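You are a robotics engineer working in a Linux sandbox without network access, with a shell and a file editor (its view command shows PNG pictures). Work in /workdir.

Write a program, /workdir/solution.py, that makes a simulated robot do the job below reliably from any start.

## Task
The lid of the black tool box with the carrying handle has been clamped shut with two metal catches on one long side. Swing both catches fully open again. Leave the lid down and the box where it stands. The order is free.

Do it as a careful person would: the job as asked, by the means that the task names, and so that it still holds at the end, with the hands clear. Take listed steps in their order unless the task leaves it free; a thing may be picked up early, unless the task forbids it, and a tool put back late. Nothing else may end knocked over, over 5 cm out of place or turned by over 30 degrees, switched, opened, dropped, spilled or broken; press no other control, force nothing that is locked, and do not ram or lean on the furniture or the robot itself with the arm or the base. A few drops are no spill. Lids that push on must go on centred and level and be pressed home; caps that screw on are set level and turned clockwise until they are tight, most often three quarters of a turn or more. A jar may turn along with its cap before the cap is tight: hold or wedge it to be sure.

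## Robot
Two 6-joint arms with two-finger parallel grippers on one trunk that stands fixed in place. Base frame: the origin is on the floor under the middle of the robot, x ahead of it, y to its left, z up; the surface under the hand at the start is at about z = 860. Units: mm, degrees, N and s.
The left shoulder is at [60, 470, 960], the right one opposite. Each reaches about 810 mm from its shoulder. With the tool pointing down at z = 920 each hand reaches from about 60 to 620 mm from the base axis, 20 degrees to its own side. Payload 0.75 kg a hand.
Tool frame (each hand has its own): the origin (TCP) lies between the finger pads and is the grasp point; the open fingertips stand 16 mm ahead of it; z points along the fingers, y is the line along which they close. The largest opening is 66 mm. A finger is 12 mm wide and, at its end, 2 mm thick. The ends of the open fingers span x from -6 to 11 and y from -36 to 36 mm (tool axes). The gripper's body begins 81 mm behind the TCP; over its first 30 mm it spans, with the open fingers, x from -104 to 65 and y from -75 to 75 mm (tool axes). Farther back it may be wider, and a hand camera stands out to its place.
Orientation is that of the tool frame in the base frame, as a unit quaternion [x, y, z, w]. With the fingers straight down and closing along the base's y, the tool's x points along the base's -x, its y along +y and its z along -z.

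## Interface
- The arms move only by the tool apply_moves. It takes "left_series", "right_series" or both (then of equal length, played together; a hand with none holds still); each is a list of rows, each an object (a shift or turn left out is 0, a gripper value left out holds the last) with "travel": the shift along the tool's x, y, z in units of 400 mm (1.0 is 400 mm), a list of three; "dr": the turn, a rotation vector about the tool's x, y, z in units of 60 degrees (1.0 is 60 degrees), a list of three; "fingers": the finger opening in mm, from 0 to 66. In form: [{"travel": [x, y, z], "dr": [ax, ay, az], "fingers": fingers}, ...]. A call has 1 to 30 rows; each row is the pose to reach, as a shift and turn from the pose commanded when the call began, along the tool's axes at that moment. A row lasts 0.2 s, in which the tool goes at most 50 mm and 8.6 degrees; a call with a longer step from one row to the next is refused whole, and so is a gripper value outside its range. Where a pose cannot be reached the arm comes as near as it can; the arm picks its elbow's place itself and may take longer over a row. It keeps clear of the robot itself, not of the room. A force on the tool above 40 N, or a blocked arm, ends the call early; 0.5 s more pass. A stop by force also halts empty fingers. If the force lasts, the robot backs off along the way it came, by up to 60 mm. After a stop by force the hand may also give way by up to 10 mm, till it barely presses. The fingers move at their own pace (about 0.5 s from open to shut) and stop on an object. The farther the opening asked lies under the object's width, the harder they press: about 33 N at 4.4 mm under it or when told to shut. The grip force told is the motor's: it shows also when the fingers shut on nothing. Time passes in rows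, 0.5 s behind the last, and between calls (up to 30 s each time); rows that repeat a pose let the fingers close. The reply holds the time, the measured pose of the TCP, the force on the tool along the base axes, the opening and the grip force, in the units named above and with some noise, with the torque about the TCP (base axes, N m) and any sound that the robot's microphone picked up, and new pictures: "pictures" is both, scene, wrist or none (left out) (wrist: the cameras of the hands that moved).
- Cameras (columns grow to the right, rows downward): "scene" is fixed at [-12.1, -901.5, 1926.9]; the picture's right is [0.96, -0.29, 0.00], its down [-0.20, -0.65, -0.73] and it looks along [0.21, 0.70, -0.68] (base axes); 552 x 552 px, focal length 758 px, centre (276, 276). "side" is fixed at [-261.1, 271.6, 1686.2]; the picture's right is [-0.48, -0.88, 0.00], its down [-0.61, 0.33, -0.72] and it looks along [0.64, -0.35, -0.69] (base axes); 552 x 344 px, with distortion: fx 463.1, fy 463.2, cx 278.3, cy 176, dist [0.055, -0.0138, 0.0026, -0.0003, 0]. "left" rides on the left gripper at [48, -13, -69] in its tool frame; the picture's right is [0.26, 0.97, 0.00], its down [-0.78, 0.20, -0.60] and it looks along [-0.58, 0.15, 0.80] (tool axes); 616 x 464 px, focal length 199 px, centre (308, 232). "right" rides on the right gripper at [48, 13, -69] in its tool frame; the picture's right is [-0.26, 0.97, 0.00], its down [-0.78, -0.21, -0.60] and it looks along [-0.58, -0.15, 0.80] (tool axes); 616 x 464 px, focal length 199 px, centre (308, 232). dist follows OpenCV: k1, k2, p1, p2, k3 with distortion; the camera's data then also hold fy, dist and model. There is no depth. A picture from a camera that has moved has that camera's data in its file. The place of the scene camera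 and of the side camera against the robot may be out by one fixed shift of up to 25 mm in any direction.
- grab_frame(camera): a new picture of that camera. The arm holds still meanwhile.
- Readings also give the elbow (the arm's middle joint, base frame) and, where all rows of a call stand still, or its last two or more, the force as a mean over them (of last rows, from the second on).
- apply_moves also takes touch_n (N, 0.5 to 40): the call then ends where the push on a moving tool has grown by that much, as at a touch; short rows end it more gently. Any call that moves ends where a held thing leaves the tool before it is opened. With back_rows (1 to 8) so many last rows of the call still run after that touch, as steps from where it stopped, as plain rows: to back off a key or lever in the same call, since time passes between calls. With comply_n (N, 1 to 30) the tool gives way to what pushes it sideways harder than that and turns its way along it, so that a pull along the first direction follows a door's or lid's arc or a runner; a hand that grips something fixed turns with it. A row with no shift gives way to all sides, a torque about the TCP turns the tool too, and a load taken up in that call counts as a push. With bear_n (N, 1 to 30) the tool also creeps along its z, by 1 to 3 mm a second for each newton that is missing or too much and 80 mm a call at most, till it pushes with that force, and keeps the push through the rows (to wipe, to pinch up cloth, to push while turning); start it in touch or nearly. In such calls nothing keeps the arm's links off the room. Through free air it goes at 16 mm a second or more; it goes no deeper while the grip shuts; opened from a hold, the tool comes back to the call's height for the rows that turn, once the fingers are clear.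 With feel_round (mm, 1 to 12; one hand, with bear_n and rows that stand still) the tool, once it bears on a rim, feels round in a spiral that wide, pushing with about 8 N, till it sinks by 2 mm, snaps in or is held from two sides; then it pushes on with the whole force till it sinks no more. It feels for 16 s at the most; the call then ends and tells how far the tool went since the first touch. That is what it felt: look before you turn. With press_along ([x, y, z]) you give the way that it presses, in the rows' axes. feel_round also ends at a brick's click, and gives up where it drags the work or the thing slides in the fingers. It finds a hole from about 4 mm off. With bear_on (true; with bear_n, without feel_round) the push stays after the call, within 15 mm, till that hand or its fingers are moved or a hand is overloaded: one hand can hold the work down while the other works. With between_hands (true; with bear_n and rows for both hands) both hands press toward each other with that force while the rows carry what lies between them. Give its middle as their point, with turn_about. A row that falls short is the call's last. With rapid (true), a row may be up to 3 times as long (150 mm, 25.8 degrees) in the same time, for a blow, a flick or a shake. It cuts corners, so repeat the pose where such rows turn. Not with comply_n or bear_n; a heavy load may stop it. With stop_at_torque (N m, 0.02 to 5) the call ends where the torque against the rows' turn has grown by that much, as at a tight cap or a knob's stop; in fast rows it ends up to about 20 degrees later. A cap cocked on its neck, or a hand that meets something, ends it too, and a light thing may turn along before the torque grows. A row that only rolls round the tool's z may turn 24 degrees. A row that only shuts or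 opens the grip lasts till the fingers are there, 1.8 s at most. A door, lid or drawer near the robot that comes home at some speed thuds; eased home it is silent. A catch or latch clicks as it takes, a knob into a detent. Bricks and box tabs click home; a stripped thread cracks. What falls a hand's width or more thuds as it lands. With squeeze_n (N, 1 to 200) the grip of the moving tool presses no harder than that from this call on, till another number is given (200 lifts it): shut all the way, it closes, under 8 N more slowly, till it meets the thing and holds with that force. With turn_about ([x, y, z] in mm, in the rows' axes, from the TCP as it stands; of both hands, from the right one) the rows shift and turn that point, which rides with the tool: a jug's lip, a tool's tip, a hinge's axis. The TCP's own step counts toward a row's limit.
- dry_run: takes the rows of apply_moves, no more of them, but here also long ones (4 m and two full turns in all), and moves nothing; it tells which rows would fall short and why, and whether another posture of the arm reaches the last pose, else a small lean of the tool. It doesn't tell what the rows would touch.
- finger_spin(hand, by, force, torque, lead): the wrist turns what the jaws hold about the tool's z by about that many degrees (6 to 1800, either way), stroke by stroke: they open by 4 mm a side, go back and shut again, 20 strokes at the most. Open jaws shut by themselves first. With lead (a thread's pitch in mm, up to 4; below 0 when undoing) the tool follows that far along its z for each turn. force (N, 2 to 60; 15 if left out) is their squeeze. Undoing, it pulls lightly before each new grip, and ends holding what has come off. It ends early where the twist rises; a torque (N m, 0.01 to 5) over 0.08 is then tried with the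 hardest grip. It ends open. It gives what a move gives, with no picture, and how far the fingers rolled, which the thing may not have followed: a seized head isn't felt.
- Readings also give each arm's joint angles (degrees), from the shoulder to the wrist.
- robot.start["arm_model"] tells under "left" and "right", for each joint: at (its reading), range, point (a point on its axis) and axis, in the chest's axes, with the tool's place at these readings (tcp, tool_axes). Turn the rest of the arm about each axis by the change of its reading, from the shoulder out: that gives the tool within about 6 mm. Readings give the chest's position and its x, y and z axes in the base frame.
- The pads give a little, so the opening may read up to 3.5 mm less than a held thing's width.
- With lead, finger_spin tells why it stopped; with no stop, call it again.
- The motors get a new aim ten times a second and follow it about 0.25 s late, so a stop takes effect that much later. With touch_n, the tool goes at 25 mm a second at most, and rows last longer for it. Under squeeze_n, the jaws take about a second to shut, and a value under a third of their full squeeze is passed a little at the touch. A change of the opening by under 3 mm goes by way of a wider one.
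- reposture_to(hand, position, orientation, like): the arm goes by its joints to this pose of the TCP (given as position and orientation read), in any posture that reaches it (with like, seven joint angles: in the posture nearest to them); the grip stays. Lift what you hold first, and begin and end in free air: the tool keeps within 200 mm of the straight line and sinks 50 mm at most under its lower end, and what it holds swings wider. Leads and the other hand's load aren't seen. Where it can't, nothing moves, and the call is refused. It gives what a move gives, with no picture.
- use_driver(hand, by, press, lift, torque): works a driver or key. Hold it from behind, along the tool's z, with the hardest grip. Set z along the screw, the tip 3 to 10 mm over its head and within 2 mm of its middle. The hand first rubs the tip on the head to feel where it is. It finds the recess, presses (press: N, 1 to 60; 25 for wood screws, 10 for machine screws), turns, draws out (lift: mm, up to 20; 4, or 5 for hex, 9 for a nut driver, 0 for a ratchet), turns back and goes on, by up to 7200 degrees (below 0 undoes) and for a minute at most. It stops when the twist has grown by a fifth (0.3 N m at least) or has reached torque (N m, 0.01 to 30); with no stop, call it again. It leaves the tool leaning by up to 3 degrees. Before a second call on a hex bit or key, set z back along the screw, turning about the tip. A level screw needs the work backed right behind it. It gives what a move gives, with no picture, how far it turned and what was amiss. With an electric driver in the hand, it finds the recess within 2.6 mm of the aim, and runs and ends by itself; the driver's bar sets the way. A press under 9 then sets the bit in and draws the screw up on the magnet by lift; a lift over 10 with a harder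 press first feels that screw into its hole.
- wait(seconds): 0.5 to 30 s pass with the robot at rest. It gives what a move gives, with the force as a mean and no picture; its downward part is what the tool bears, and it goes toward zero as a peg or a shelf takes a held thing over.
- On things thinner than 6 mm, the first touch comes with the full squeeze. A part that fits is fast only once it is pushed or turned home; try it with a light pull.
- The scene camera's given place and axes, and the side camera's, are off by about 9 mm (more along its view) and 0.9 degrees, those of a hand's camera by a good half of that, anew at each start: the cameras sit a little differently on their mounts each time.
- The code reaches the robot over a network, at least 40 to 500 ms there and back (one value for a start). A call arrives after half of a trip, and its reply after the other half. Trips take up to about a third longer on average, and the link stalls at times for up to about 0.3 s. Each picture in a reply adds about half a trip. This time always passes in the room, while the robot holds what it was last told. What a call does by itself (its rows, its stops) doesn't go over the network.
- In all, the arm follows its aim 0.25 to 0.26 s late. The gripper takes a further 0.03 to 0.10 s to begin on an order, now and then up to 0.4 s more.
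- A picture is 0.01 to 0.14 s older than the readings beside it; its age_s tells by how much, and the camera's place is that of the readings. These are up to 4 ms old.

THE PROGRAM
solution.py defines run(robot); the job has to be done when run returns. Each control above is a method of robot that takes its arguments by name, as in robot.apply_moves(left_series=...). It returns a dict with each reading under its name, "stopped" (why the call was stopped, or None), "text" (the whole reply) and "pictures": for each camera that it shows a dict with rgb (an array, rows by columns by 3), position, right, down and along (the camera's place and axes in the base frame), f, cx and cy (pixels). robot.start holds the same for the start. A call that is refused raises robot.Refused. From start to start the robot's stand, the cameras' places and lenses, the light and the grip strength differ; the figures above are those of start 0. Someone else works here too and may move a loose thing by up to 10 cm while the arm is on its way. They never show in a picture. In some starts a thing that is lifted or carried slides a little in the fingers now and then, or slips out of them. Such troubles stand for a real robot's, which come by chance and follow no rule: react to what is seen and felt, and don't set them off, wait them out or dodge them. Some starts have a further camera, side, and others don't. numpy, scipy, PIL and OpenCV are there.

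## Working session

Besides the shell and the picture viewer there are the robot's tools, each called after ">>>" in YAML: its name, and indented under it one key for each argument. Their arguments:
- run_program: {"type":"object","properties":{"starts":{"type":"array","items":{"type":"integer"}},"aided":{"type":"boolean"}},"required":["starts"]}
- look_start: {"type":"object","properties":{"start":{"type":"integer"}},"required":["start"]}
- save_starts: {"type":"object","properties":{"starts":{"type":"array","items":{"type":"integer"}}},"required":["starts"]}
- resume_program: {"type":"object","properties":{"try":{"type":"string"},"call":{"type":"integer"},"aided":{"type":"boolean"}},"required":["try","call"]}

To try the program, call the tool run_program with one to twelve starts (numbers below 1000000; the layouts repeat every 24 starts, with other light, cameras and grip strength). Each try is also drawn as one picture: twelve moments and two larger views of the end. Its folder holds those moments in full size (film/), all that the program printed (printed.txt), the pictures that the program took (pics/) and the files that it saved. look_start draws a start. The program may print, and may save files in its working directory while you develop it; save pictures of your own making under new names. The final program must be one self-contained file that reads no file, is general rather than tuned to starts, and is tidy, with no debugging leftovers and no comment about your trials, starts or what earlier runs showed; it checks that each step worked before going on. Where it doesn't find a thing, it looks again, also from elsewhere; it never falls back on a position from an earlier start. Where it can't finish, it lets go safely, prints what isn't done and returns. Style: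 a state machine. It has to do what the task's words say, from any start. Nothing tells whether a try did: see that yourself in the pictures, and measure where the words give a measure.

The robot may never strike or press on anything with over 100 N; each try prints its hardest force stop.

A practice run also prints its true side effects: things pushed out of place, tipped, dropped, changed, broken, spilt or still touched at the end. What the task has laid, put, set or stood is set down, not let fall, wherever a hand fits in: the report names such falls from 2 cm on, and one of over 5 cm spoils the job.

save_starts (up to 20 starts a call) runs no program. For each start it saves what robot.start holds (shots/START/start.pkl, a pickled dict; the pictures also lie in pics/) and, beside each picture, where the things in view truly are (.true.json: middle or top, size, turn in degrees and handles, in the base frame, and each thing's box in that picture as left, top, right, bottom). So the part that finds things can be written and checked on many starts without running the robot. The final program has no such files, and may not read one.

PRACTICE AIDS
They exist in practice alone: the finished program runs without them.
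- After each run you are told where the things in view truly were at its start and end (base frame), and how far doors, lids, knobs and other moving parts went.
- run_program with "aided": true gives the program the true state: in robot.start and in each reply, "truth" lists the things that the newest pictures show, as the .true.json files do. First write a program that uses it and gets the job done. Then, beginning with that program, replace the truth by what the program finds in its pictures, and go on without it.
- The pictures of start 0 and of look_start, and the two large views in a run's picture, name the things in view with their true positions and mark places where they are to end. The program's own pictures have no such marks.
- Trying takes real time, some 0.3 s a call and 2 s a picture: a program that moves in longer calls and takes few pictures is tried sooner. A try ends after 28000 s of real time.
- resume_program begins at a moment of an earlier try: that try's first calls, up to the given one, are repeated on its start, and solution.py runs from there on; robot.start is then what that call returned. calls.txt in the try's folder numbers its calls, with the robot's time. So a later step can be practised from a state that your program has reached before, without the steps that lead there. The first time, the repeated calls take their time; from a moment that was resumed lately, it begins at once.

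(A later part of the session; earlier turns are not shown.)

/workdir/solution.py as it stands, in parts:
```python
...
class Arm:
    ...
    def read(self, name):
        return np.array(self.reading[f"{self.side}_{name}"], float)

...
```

>>> run_program:
  starts: [2400,4803,7201,9611,12009,14402,16808,19212,21615,24018,26421,28823]
  aided: false

```text
start 2400: the program ran to its end; ended at 155 s after 39 calls; force stops 0; side effects: none; picture: runs/027_start2400/film.png
truly, at the start (base frame, mm): left catch middle [356.0, 184.0, 1012.0], turned to -0.0 degrees (shut 0.0, open 110.0); right catch middle [356.0, 16.0, 1012.0], turned to -0.0 degrees (shut 0.0, open 110.0); black spares box lid middle [449.0, 100.0, 1026.0], turned to -0.0 degrees (shut 0.0, open 105.0); black spares box middle [450.0, 100.0, 921.0], turned -90.0 degrees; belt speed switch middle [647.0, -451.0, 920.0], turned to -45.0 degrees (shut -45.0, open 45.0); lower belt switch middle [647.0, -390.0, 920.0], turned to 0.0 degrees (shut -50.0, open 50.0); upper belt switch middle [647.0, -329.0, 920.0], turned to 0.0 degrees (shut -50.0, open 50.0)
truly, at the end (base frame, mm): left catch middle [309.0, 184.0, 951.0], turned to 110.0 degrees (shut 0.0, open 110.0); right catch middle [309.0, 16.0, 951.0], turned to 110.0 degrees (shut 0.0, open 110.0); black spares box lid middle [450.0, 100.0, 1026.0], turned to -0.0 degrees (shut 0.0, open 105.0); belt speed switch middle [647.0, -451.0, 920.0], turned to -45.0 degrees (shut -45.0, open 45.0); lower belt switch middle [647.0, -390.0, 920.0], turned to 0.0 degrees (shut -50.0, open 50.0)
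truly, parts that move: left catch turns from 0 (shut) to 110 (open) degrees: -0 at the start, -0 to 110 on the way, 110 at the end; right catch turns from 0 (shut) to 110 (open) degrees: -0 at the start, -0 to 110 on the way, 110 at the end; black spares box lid turns from 0 (shut) to 105 (open) degrees: -0 at the start, -0 to -0 on the way, -0 at the end; belt speed switch turns from -45 (shut) to 45 (open) degrees: -45 at the start, -45 to -45 on the way, -45 at the end; lower belt switch turns from -50 (shut) to 50 (open) degrees: 0 at the start, 0 to 0 on the way, 0 at the end; upper belt switch turns from -50 (shut) to 50 (open) degrees: 0 at the start, 0 to 0 on the way, 0 at the end; upright clamp handle slides from 0 (shut) to -43 (open) mm: 0 at the start, 0 to 0 on the way, 0 at the end; upright clamp screw turns from 0 (shut) to 3700 (open) degrees: 7.3 at the start, 7.3 to 7.3 on the way, 7.3 at the end
The left catch is fully open.
The right catch is fully open.

start 4803: the program ran to its end; ended at 151 s after 39 calls; force stops 0; side effects: none; picture: runs/027_start4803/film.png
truly, at the start (base frame, mm): left catch middle [356.0, 184.0, 1012.0], turned to -0.0 degrees (shut 0.0, open 110.0); right catch middle [356.0, 16.0, 1012.0], turned to -0.0 degrees (shut 0.0, open 110.0); black spares box lid middle [449.0, 100.0, 1026.0], turned to -0.0 degrees (shut 0.0, open 105.0); black spares box middle [450.0, 100.0, 921.0], turned -90.0 degrees; belt speed switch middle [647.0, -451.0, 920.0], turned to -45.0 degrees (shut -45.0, open 45.0); lower belt switch middle [647.0, -390.0, 920.0], turned to 0.0 degrees (shut -50.0, open 50.0); upper belt switch middle [647.0, -329.0, 920.0], turned to 0.0 degrees (shut -50.0, open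 50.0)
truly, at the end (base frame, mm): left catch middle [310.0, 183.0, 951.0], turned to 110.0 degrees (shut 0.0, open 110.0); right catch middle [311.0, 15.0, 951.0], turned to 110.0 degrees (shut 0.0, open 110.0); black spares box lid middle [451.0, 99.0, 1026.0], turned to -0.0 degrees (shut 0.0, open 105.0); belt speed switch middle [647.0, -451.0, 920.0], turned to -45.0 degrees (shut -45.0, open 45.0); lower belt switch middle [647.0, -390.0, 920.0], turned to 0.0 degrees (shut -50.0, open 50.0)
truly, parts that move: left catch turns from 0 (shut) to 110 (open) degrees: -0 at the start, -0 to 110 on the way, 110 at the end; right catch turns from 0 (shut) to 110 (open) degrees: -0 at the start, -0 to 110 on the way, 110 at the end; black spares box lid turns from 0 (shut) to 105 (open) degrees: -0 at the start, -0 to -0 on the way, -0 at the end; belt speed switch turns from -45 (shut) to 45 (open) degrees: -45 at the start, -45 to -45 on the way, -45 at the end; lower belt switch turns from -50 (shut) to 50 (open) degrees: 0 at the start, 0 to 0 on the way, 0 at the end; upper belt switch turns from -50 (shut) to 50 (open) degrees: 0 at the start, 0 to 0 on the way, 0 at the end; upright clamp handle slides from 0 (shut) to -43 (open) mm: 0 at the start, 0 to 0 on the way, 0 at the end; upright clamp screw turns from 0 (shut) to 3700 (open) degrees: 7.3 at the start, 7.3 to 7.3 on the way, 7.3 at the end
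The left catch is fully open.
The right catch is fully open.

start 7201: the program ran to its end; ended at 169 s after 40 calls; force stops 0; side effects: none; picture: runs/027_start7201/film.png
truly, at the start (base frame, mm): left catch middle [406.0, 134.0, 1012.0], turned to -0.0 degrees (shut 0.0, open 110.0); right catch middle [406.0, -34.0, 1012.0], turned to -0.0 degrees (shut 0.0, open 110.0); black spares box lid middle [499.0, 50.0, 1026.0], turned to -0.0 degrees (shut 0.0, open 105.0); black spares box middle [500.0, 50.0, 921.0], turned -90.0 degrees
truly, at the end (base frame, mm): left catch middle [361.0, 133.0, 951.0], turned to 110.0 degrees (shut 0.0, open 110.0); right catch middle [361.0, -35.0, 951.0], turned to 110.0 degrees (shut 0.0, open 110.0)
truly, parts that move: left catch turns from 0 (shut) to 110 (open) degrees: -0 at the start, -0 to 110 on the way, 110 at the end; right catch turns from 0 (shut) to 110 (open) degrees: -0 at the start, -0 to 110 on the way, 110 at the end; black spares box lid turns from 0 (shut) to 105 (open) degrees: -0 at the start, -0 to -0 on the way, -0 at the end; upright clamp handle slides from 0 (shut) to -43 (open) mm: 0 at the start, 0 to 0 on the way, 0 at the end; upper belt switch turns from -50 (shut) to 50 (open) degrees: 0 at the start, 0 to 0 on the way, 0 at the end; upright clamp screw turns from 0 (shut) to 3700 (open) degrees: 7.3 at the start, 7.3 to 7.3 on the way, 7.3 at the end; upright clamp pad slides from -58 (shut) to 42 (open) mm: 0.1 at the start, 0.1 to 0.1 on the way, 0.1 at the end
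The left catch is fully open.
The right catch is fully open.

start 9611: the program ran to its end; ended at 191 s after 43 calls; force stops 0; side effects: none; picture: runs/027_start9611/film.png
truly, at the start (base frame, mm): left catch middle [406.0, 134.0, 1012.0], turned to -0.0 degrees (shut 0.0, open 110.0); right catch middle [406.0, -34.0, 1012.0], turned to -0.0 degrees (shut 0.0, open 110.0); black spares box lid middle [499.0, 50.0, 1026.0], turned to -0.0 degrees (shut 0.0, open 105.0); black spares box middle [500.0, 50.0, 921.0], turned -90.0 degrees
truly, at the end (base frame, mm): left catch middle [359.0, 133.0, 951.0], turned to 110.0 degrees (shut 0.0, open 110.0); right catch middle [359.0, -35.0, 951.0], turned to 110.0 degrees (shut 0.0, open 110.0)
truly, parts that move: left catch turns from 0 (shut) to 110 (open) degrees: -0 at the start, -0 to 110 on the way, 110 at the end; right catch turns from 0 (shut) to 110 (open) degrees: -0 at the start, -0 to 110 on the way, 110 at the end; black spares box lid turns from 0 (shut) to 105 (open) degrees: -0 at the start, -0 to -0 on the way, -0 at the end; upright clamp handle slides from 0 (shut) to -43 (open) mm: 0 at the start, 0 to 0 on the way, 0 at the end; upper belt switch turns from -50 (shut) to 50 (open) degrees: 0 at the start, 0 to 0 on the way, 0 at the end; upright clamp screw turns from 0 (shut) to 3700 (open) degrees: 7.3 at the start, 7.3 to 7.3 on the way, 7.3 at the end
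INSPECT: the box stands elsewhere
The left catch is fully open.
The right catch is fully open.

start 12009: the program ran to its end; ended at 161 s after 40 calls; force stops 0; side effects: none; picture: runs/027_start12009/film.png
truly, at the start (base frame, mm): left catch middle [406.0, 134.0, 1012.0], turned to -0.0 degrees (shut 0.0, open 110.0); right catch middle [406.0, -34.0, 1012.0], turned to -0.0 degrees (shut 0.0, open 110.0); black spares box lid middle [499.0, 50.0, 1026.0], turned to -0.0 degrees (shut 0.0, open 105.0); black spares box middle [500.0, 50.0, 921.0], turned -90.0 degrees
truly, at the end (base frame, mm): left catch middle [361.0, 136.0, 951.0], turned to 110.0 degrees (shut 0.0, open 110.0); right catch middle [362.0, -32.0, 951.0], turned to 110.0 degrees (shut 0.0, open 110.0)
truly, parts that move: left catch turns from 0 (shut) to 110 (open) degrees: -0 at the start, -0 to 110 on the way, 110 at the end; right catch turns from 0 (shut) to 110 (open) degrees: -0 at the start, -0 to 110 on the way, 110 at the end; black spares box lid turns from 0 (shut) to 105 (open) degrees: -0 at the start, -0 to -0 on the way, -0 at the end; upright clamp handle slides from 0 (shut) to -43 (open) mm: 0 at the start, 0 to 0 on the way, 0 at the end; upright clamp screw turns from 0 (shut) to 3700 (open) degrees: 7.3 at the start, 7.3 to 7.3 on the way, 7.3 at the end
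The left catch is fully open.
The right catch is fully open.

start 14402: the program ran to its end; ended at 161 s after 40 calls; force stops 0; side effects: none; picture: runs/027_start14402/film.png
truly, at the start (base frame, mm): left catch middle [406.0, 184.0, 1012.0], turned to -0.0 degrees (shut 0.0, open 110.0); right catch middle [406.0, 16.0, 1012.0], turned to -0.0 degrees (shut 0.0, open 110.0); black spares box lid middle [499.0, 100.0, 1026.0], turned to -0.0 degrees (shut 0.0, open 105.0); black spares box middle [500.0, 100.0, 921.0], turned -90.0 degrees
truly, at the end (base frame, mm): left catch middle [360.0, 183.0, 951.0], turned to 110.0 degrees (shut 0.0, open 110.0); right catch middle [363.0, 15.0, 951.0], turned to 110.0 degrees (shut 0.0, open 110.0); black spares box lid middle [502.0, 101.0, 1026.0], turned to -0.0 degrees (shut 0.0, open 105.0)
truly, parts that move: left catch turns from 0 (shut) to 110 (open) degrees: -0 at the start, -0 to 110 on the way, 110 at the end; right catch turns from 0 (shut) to 110 (open) degrees: -0 at the start, -0 to 110 on the way, 110 at the end; black spares box lid turns from 0 (shut) to 105 (open) degrees: -0 at the start, -0 to -0 on the way, -0 at the end; upright clamp handle slides from 0 (shut) to -43 (open) mm: 0 at the start, 0 to 0 on the way, 0 at the end; upper belt switch turns from -50 (shut) to 50 (open) degrees: 0 at the start, 0 to 0 on the way, 0 at the end; upright clamp screw turns from 0 (shut) to 3700 (open) degrees: 7.3 at the start, 7.3 to 7.3 on the way, 7.3 at the end; upright clamp pad slides from -58 (shut) to 42 (open) mm: 0.1 at the start, 0.1 to 0.1 on the way, 0.1 at the end
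The left catch is fully open.
The right catch is fully open.

start 16808: the program ran to its end; ended at 168 s after 39 calls; force stops 0; side effects: none; picture: runs/027_start16808/film.png
truly, at the start (base frame, mm): left catch middle [406.0, 184.0, 1012.0], turned to -0.0 degrees (shut 0.0, open 110.0); right catch middle [406.0, 16.0, 1012.0], turned to -0.0 degrees (shut 0.0, open 110.0); black spares box lid middle [499.0, 100.0, 1026.0], turned to -0.0 degrees (shut 0.0, open 105.0); black spares box middle [500.0, 100.0, 921.0], turned -90.0 degrees
truly, at the end (base frame, mm): left catch middle [359.0, 183.0, 951.0], turned to 110.0 degrees (shut 0.0, open 110.0); right catch middle [360.0, 15.0, 951.0], turned to 110.0 degrees (shut 0.0, open 110.0); black spares box lid middle [500.0, 99.0, 1026.0], turned to -0.0 degrees (shut 0.0, open 105.0)
truly, parts that move: left catch turns from 0 (shut) to 110 (open) degrees: -0 at the start, -0 to 110 on the way, 110 at the end; right catch turns from 0 (shut) to 110 (open) degrees: -0 at the start, -0 to 110 on the way, 110 at the end; black spares box lid turns from 0 (shut) to 105 (open) degrees: -0 at the start, -0 to -0 on the way, -0 at the end; upright clamp handle slides from 0 (shut) to -43 (open) mm: 0 at the start, 0 to 0 on the way, 0 at the end; upright clamp screw turns from 0 (shut) to 3700 (open) degrees: 7.3 at the start, 7.3 to 7.3 on the way, 7.3 at the end; upper belt switch turns from -50 (shut) to 50 (open) degrees: 0 at the start, 0 to 0 on the way, 0 at the end; upright clamp pad slides from -58 (shut) to 42 (open) mm: 0.1 at the start, 0.1 to 0.1 on the way, 0.1 at the end
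The left catch is fully open.
The right catch is fully open.

start 19212: the program ran to its end; ended at 236 s after 59 calls; force stops 0; side effects: none; picture: runs/027_start19212/film.png
truly, at the start (base frame, mm): left catch middle [406.0, 184.0, 1012.0], turned to -0.0 degrees (shut 0.0, open 110.0); right catch middle [406.0, 16.0, 1012.0], turned to -0.0 degrees (shut 0.0, open 110.0); black spares box lid middle [499.0, 100.0, 1026.0], turned to -0.0 degrees (shut 0.0, open 105.0); black spares box middle [500.0, 100.0, 921.0], turned -90.0 degrees
truly, at the end (base frame, mm): left catch middle [360.0, 185.0, 951.0], turned to 110.0 degrees (shut 0.0, open 110.0); right catch middle [360.0, 17.0, 951.0], turned to 110.0 degrees (shut 0.0, open 110.0); black spares box lid middle [501.0, 100.0, 1026.0], turned to -0.0 degrees (shut 0.0, open 105.0)
truly, parts that move: left catch turns from 0 (shut) to 110 (open) degrees: -0 at the start, -0 to 110 on the way, 110 at the end; right catch turns from 0 (shut) to 110 (open) degrees: -0 at the start, -0 to 110 on the way, 110 at the end; black spares box lid turns from 0 (shut) to 105 (open) degrees: -0 at the start, -0 to -0 on the way, -0 at the end; upright clamp handle slides from 0 (shut) to -43 (open) mm: 0 at the start, 0 to 0 on the way, 0 at the end; upper belt switch turns from -50 (shut) to 50 (open) degrees: 0 at the start, 0 to 0 on the way, 0 at the end; upright clamp screw turns from 0 (shut) to 3700 (open) degrees: 7.3 at the start, 7.3 to 7.3 on the way, 7.3 at the end
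UNCLAMP: stopped in row 6 (right hand): the held thing left the tool; the commanded pose is now the measured one
The left catch is fully open.
The right catch is fully open.

start 21615: the program ran to its end; ended at 162 s after 40 calls; force stops 0; side effects: none; picture: runs/027_start21615/film.png
truly, at the start (base frame, mm): left catch middle [406.0, 184.0, 1012.0], turned to -0.0 degrees (shut 0.0, open 110.0); right catch middle [406.0, 16.0, 1012.0], turned to -0.0 degrees (shut 0.0, open 110.0); black spares box lid middle [499.0, 100.0, 1026.0], turned to -0.0 degrees (shut 0.0, open 105.0); black spares box middle [500.0, 100.0, 921.0], turned -90.0 degrees
truly, at the end (base frame, mm): left catch middle [360.0, 183.0, 951.0], turned to 110.0 degrees (shut 0.0, open 110.0); right catch middle [360.0, 15.0, 951.0], turned to 110.0 degrees (shut 0.0, open 110.0); black spares box lid middle [501.0, 99.0, 1026.0], turned to -0.0 degrees (shut 0.0, open 105.0)
truly, parts that move: left catch turns from 0 (shut) to 110 (open) degrees: -0 at the start, -0 to 110 on the way, 110 at the end; right catch turns from 0 (shut) to 110 (open) degrees: -0 at the start, -0 to 110 on the way, 110 at the end; black spares box lid turns from 0 (shut) to 105 (open) degrees: -0 at the start, -0 to -0 on the way, -0 at the end; upright clamp handle slides from 0 (shut) to -43 (open) mm: 0 at the start, 0 to 0 on the way, 0 at the end; upright clamp screw turns from 0 (shut) to 3700 (open) degrees: 7.3 at the start, 7.3 to 7.3 on the way, 7.3 at the end; upper belt switch turns from -50 (shut) to 50 (open) degrees: 0 at the start, 0 to 0 on the way, 0 at the end; upright clamp pad slides from -58 (shut) to 42 (open) mm: 0.1 at the start, 0.1 to 0.1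 on the way, 0.1 at the end
The left catch is fully open.
The right catch is fully open.

start 24018: the program ran to its end; ended at 158 s after 40 calls; force stops 0; side effects: none; picture: runs/027_start24018/film.png
truly, at the start (base frame, mm): left catch middle [406.0, 184.0, 1012.0], turned to -0.0 degrees (shut 0.0, open 110.0); right catch middle [406.0, 16.0, 1012.0], turned to -0.0 degrees (shut 0.0, open 110.0); black spares box lid middle [499.0, 100.0, 1026.0], turned to -0.0 degrees (shut 0.0, open 105.0); black spares box middle [500.0, 100.0, 921.0], turned -90.0 degrees
truly, at the end (base frame, mm): left catch middle [359.0, 184.0, 951.0], turned to 110.0 degrees (shut 0.0, open 110.0); right catch middle [360.0, 16.0, 951.0], turned to 110.0 degrees (shut 0.0, open 110.0); black spares box lid middle [500.0, 101.0, 1026.0], turned to -0.0 degrees (shut 0.0, open 105.0)
truly, parts that move: left catch turns from 0 (shut) to 110 (open) degrees: -0 at the start, -0 to 110 on the way, 110 at the end; right catch turns from 0 (shut) to 110 (open) degrees: -0 at the start, -0 to 110 on the way, 110 at the end; black spares box lid turns from 0 (shut) to 105 (open) degrees: -0 at the start, -0 to -0 on the way, -0 at the end; upright clamp handle slides from 0 (shut) to -43 (open) mm: 0 at the start, 0 to 0 on the way, 0 at the end; upright clamp screw turns from 0 (shut) to 3700 (open) degrees: 7.3 at the start, 7.3 to 7.3 on the way, 7.3 at the end; upper belt switch turns from -50 (shut) to 50 (open) degrees: 0 at the start, 0 to 0 on the way, 0 at the end; upright clamp pad slides from -58 (shut) to 42 (open) mm: 0.1 at the start, 0.1 to 0.1 on the way, 0.1 at the end
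The left catch is fully open.
The right catch is fully open.

start 26421: the program ran to its end; ended at 161 s after 40 calls; force stops 0; side effects: none; picture: runs/027_start26421/film.png
truly, at the start (base frame, mm): left catch middle [406.0, 184.0, 1012.0], turned to -0.0 degrees (shut 0.0, open 110.0); right catch middle [406.0, 16.0, 1012.0], turned to -0.0 degrees (shut 0.0, open 110.0); black spares box lid middle [499.0, 100.0, 1026.0], turned to -0.0 degrees (shut 0.0, open 105.0); black spares box middle [500.0, 100.0, 921.0], turned -90.0 degrees
truly, at the end (base frame, mm): left catch middle [361.0, 182.0, 951.0], turned to 110.0 degrees (shut 0.0, open 110.0); right catch middle [361.0, 14.0, 951.0], turned to 110.0 degrees (shut 0.0, open 110.0); black spares box lid middle [502.0, 99.0, 1026.0], turned to -0.0 degrees (shut 0.0, open 105.0)
truly, parts that move: left catch turns from 0 (shut) to 110 (open) degrees: -0 at the start, -0 to 110 on the way, 110 at the end; right catch turns from 0 (shut) to 110 (open) degrees: -0 at the start, -0 to 110 on the way, 110 at the end; black spares box lid turns from 0 (shut) to 105 (open) degrees: -0 at the start, -0 to -0 on the way, -0 at the end; upright clamp handle slides from 0 (shut) to -43 (open) mm: 0 at the start, 0 to 0 on the way, 0 at the end; upright clamp screw turns from 0 (shut) to 3700 (open) degrees: 7.3 at the start, 7.3 to 7.3 on the way, 7.3 at the end; upper belt switch turns from -50 (shut) to 50 (open) degrees: 0 at the start, 0 to 0 on the way, 0 at the end; upright clamp pad slides from -58 (shut) to 42 (open) mm: 0.1 at the start, 0.1 to 0.1 on the way, 0.1 at the end
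The left catch is fully open.
The right catch is fully open.

start 28823: the program ran to its end; ended at 176 s after 40 calls; force stops 0; side effects: none; picture: runs/027_start28823/film.png
truly, at the start (base frame, mm): left catch middle [406.0, 184.0, 1012.0], turned to -0.0 degrees (shut 0.0, open 110.0); right catch middle [406.0, 16.0, 1012.0], turned to -0.0 degrees (shut 0.0, open 110.0); black spares box lid middle [499.0, 100.0, 1026.0], turned to -0.0 degrees (shut 0.0, open 105.0); black spares box middle [500.0, 100.0, 921.0], turned -90.0 degrees
truly, at the end (base frame, mm): left catch middle [359.0, 185.0, 951.0], turned to 110.0 degrees (shut 0.0, open 110.0); right catch middle [359.0, 17.0, 951.0], turned to 110.0 degrees (shut 0.0, open 110.0); black spares box lid middle [500.0, 101.0, 1026.0], turned to -0.0 degrees (shut 0.0, open 105.0)
truly, parts that move: left catch turns from 0 (shut) to 110 (open) degrees: -0 at the start, -0 to 110 on the way, 110 at the end; right catch turns from 0 (shut) to 110 (open) degrees: -0 at the start, -0 to 110 on the way, 110 at the end; black spares box lid turns from 0 (shut) to 105 (open) degrees: -0 at the start, -0 to -0 on the way, -0 at the end; upright clamp handle slides from 0 (shut) to -43 (open) mm: 0 at the start, 0 to 0 on the way, 0 at the end; upright clamp screw turns from 0 (shut) to 3700 (open) degrees: 7.3 at the start, 7.3 to 7.3 on the way, 7.3 at the end; upright clamp pad slides from -58 (shut) to 42 (open) mm: 0.1 at the start, 0.1 to 0.1 on the way, 0.1 at the end
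The left catch is fully open.
The right catch is fully open.
```

```bash
cd /workdir && cmp solution.py old/solution_final2.py && echo same && python3 -c "import ast;ast.parse(open('solution.py').read());print('ok')" && wc -l solution.py && grep -nE "truth|open\(|pickle|imwrite|\.save\(|np\.load" solution.py; ls -d */ ; ls -d runs/* 2>/dev/null | tail -15
```

```text
same
ok
946 solution.py
dev/
old/
pics/
runs/
shots/
start0/
v/
runs/025_start71
runs/026_start10
runs/026_start7
runs/027_start12009
runs/027_start14402
runs/027_start16808
runs/027_start19212
runs/027_start21615
runs/027_start2400
runs/027_start24018
runs/027_start26421
runs/027_start28823
runs/027_start4803
runs/027_start7201
runs/027_start9611
```

```bash
cd /workdir && ls runs/027_start19212 runs/027_start19212/film; for d in runs/027_*; do echo "== $d"; tail -n 4 $d/printed.txt; done
```

```text
runs/027_start19212:
calls.txt
film
film.png
pics
printed.txt
solution.py

runs/027_start19212/film:
00_0s.png
01_17s.png
02_37s.png
03_58s.png
04_76s.png
05_99s.png
06_113s.png
07_133s.png
08_143s.png
09_183s.png
10_205s.png
11_236s.png
== runs/027_start12009
The left catch is fully open.
The right catch is fully open.
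== runs/027_start14402
The left catch is fully open.
The right catch is fully open.
== runs/027_start16808
The left catch is fully open.
The right catch is fully open.
== runs/027_start19212
UNCLAMP: stopped in row 6 (right hand): the held thing left the tool; the commanded pose is now the measured one
The left catch is fully open.
The right catch is fully open.
== runs/027_start21615
The left catch is fully open.
The right catch is fully open.
== runs/027_start2400
The left catch is fully open.
The right catch is fully open.
== runs/027_start24018
The left catch is fully open.
The right catch is fully open.
== runs/027_start26421
The left catch is fully open.
The right catch is fully open.
== runs/027_start28823
The left catch is fully open.
The right catch is fully open.
== runs/027_start4803
The left catch is fully open.
The right catch is fully open.
== runs/027_start7201
The left catch is fully open.
The right catch is fully open.
== runs/027_start9611
INSPECT: the box stands elsewhere
The left catch is fully open.
The right catch is fully open.
```

View /workdir/runs/027_start19212/film.png

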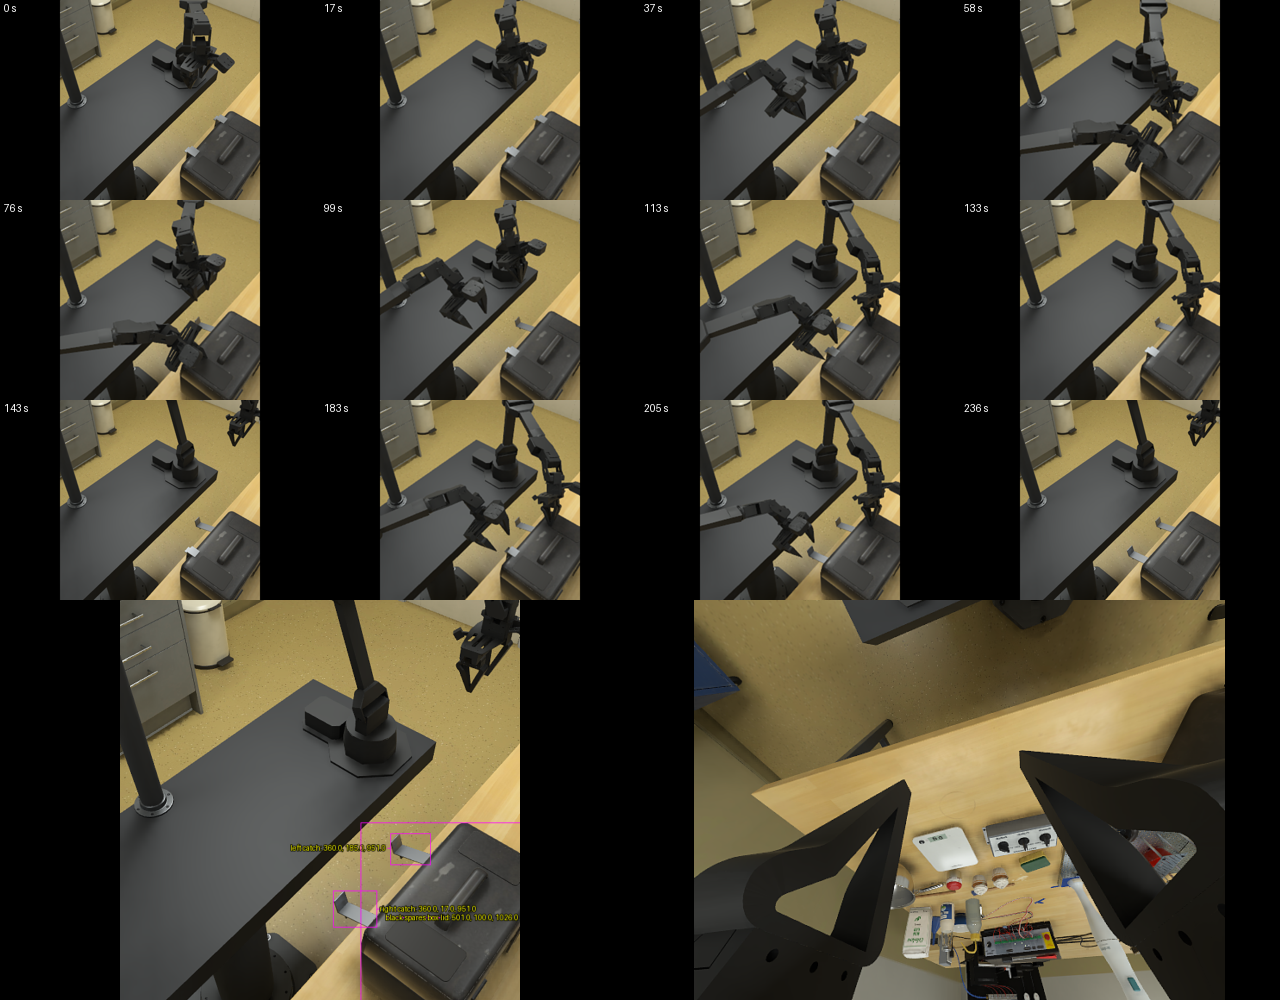

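```bash
cd /workdir && for d in runs/027_*; do cmp solution.py $d/solution.py && echo "$d same"; done
```

```text
runs/027_start12009 same
runs/027_start14402 same
runs/027_start16808 same
runs/027_start19212 same
runs/027_start21615 same
runs/027_start2400 same
runs/027_start24018 same
runs/027_start26421 same
runs/027_start28823 same
runs/027_start4803 same
runs/027_start7201 same
runs/027_start9611 same
```

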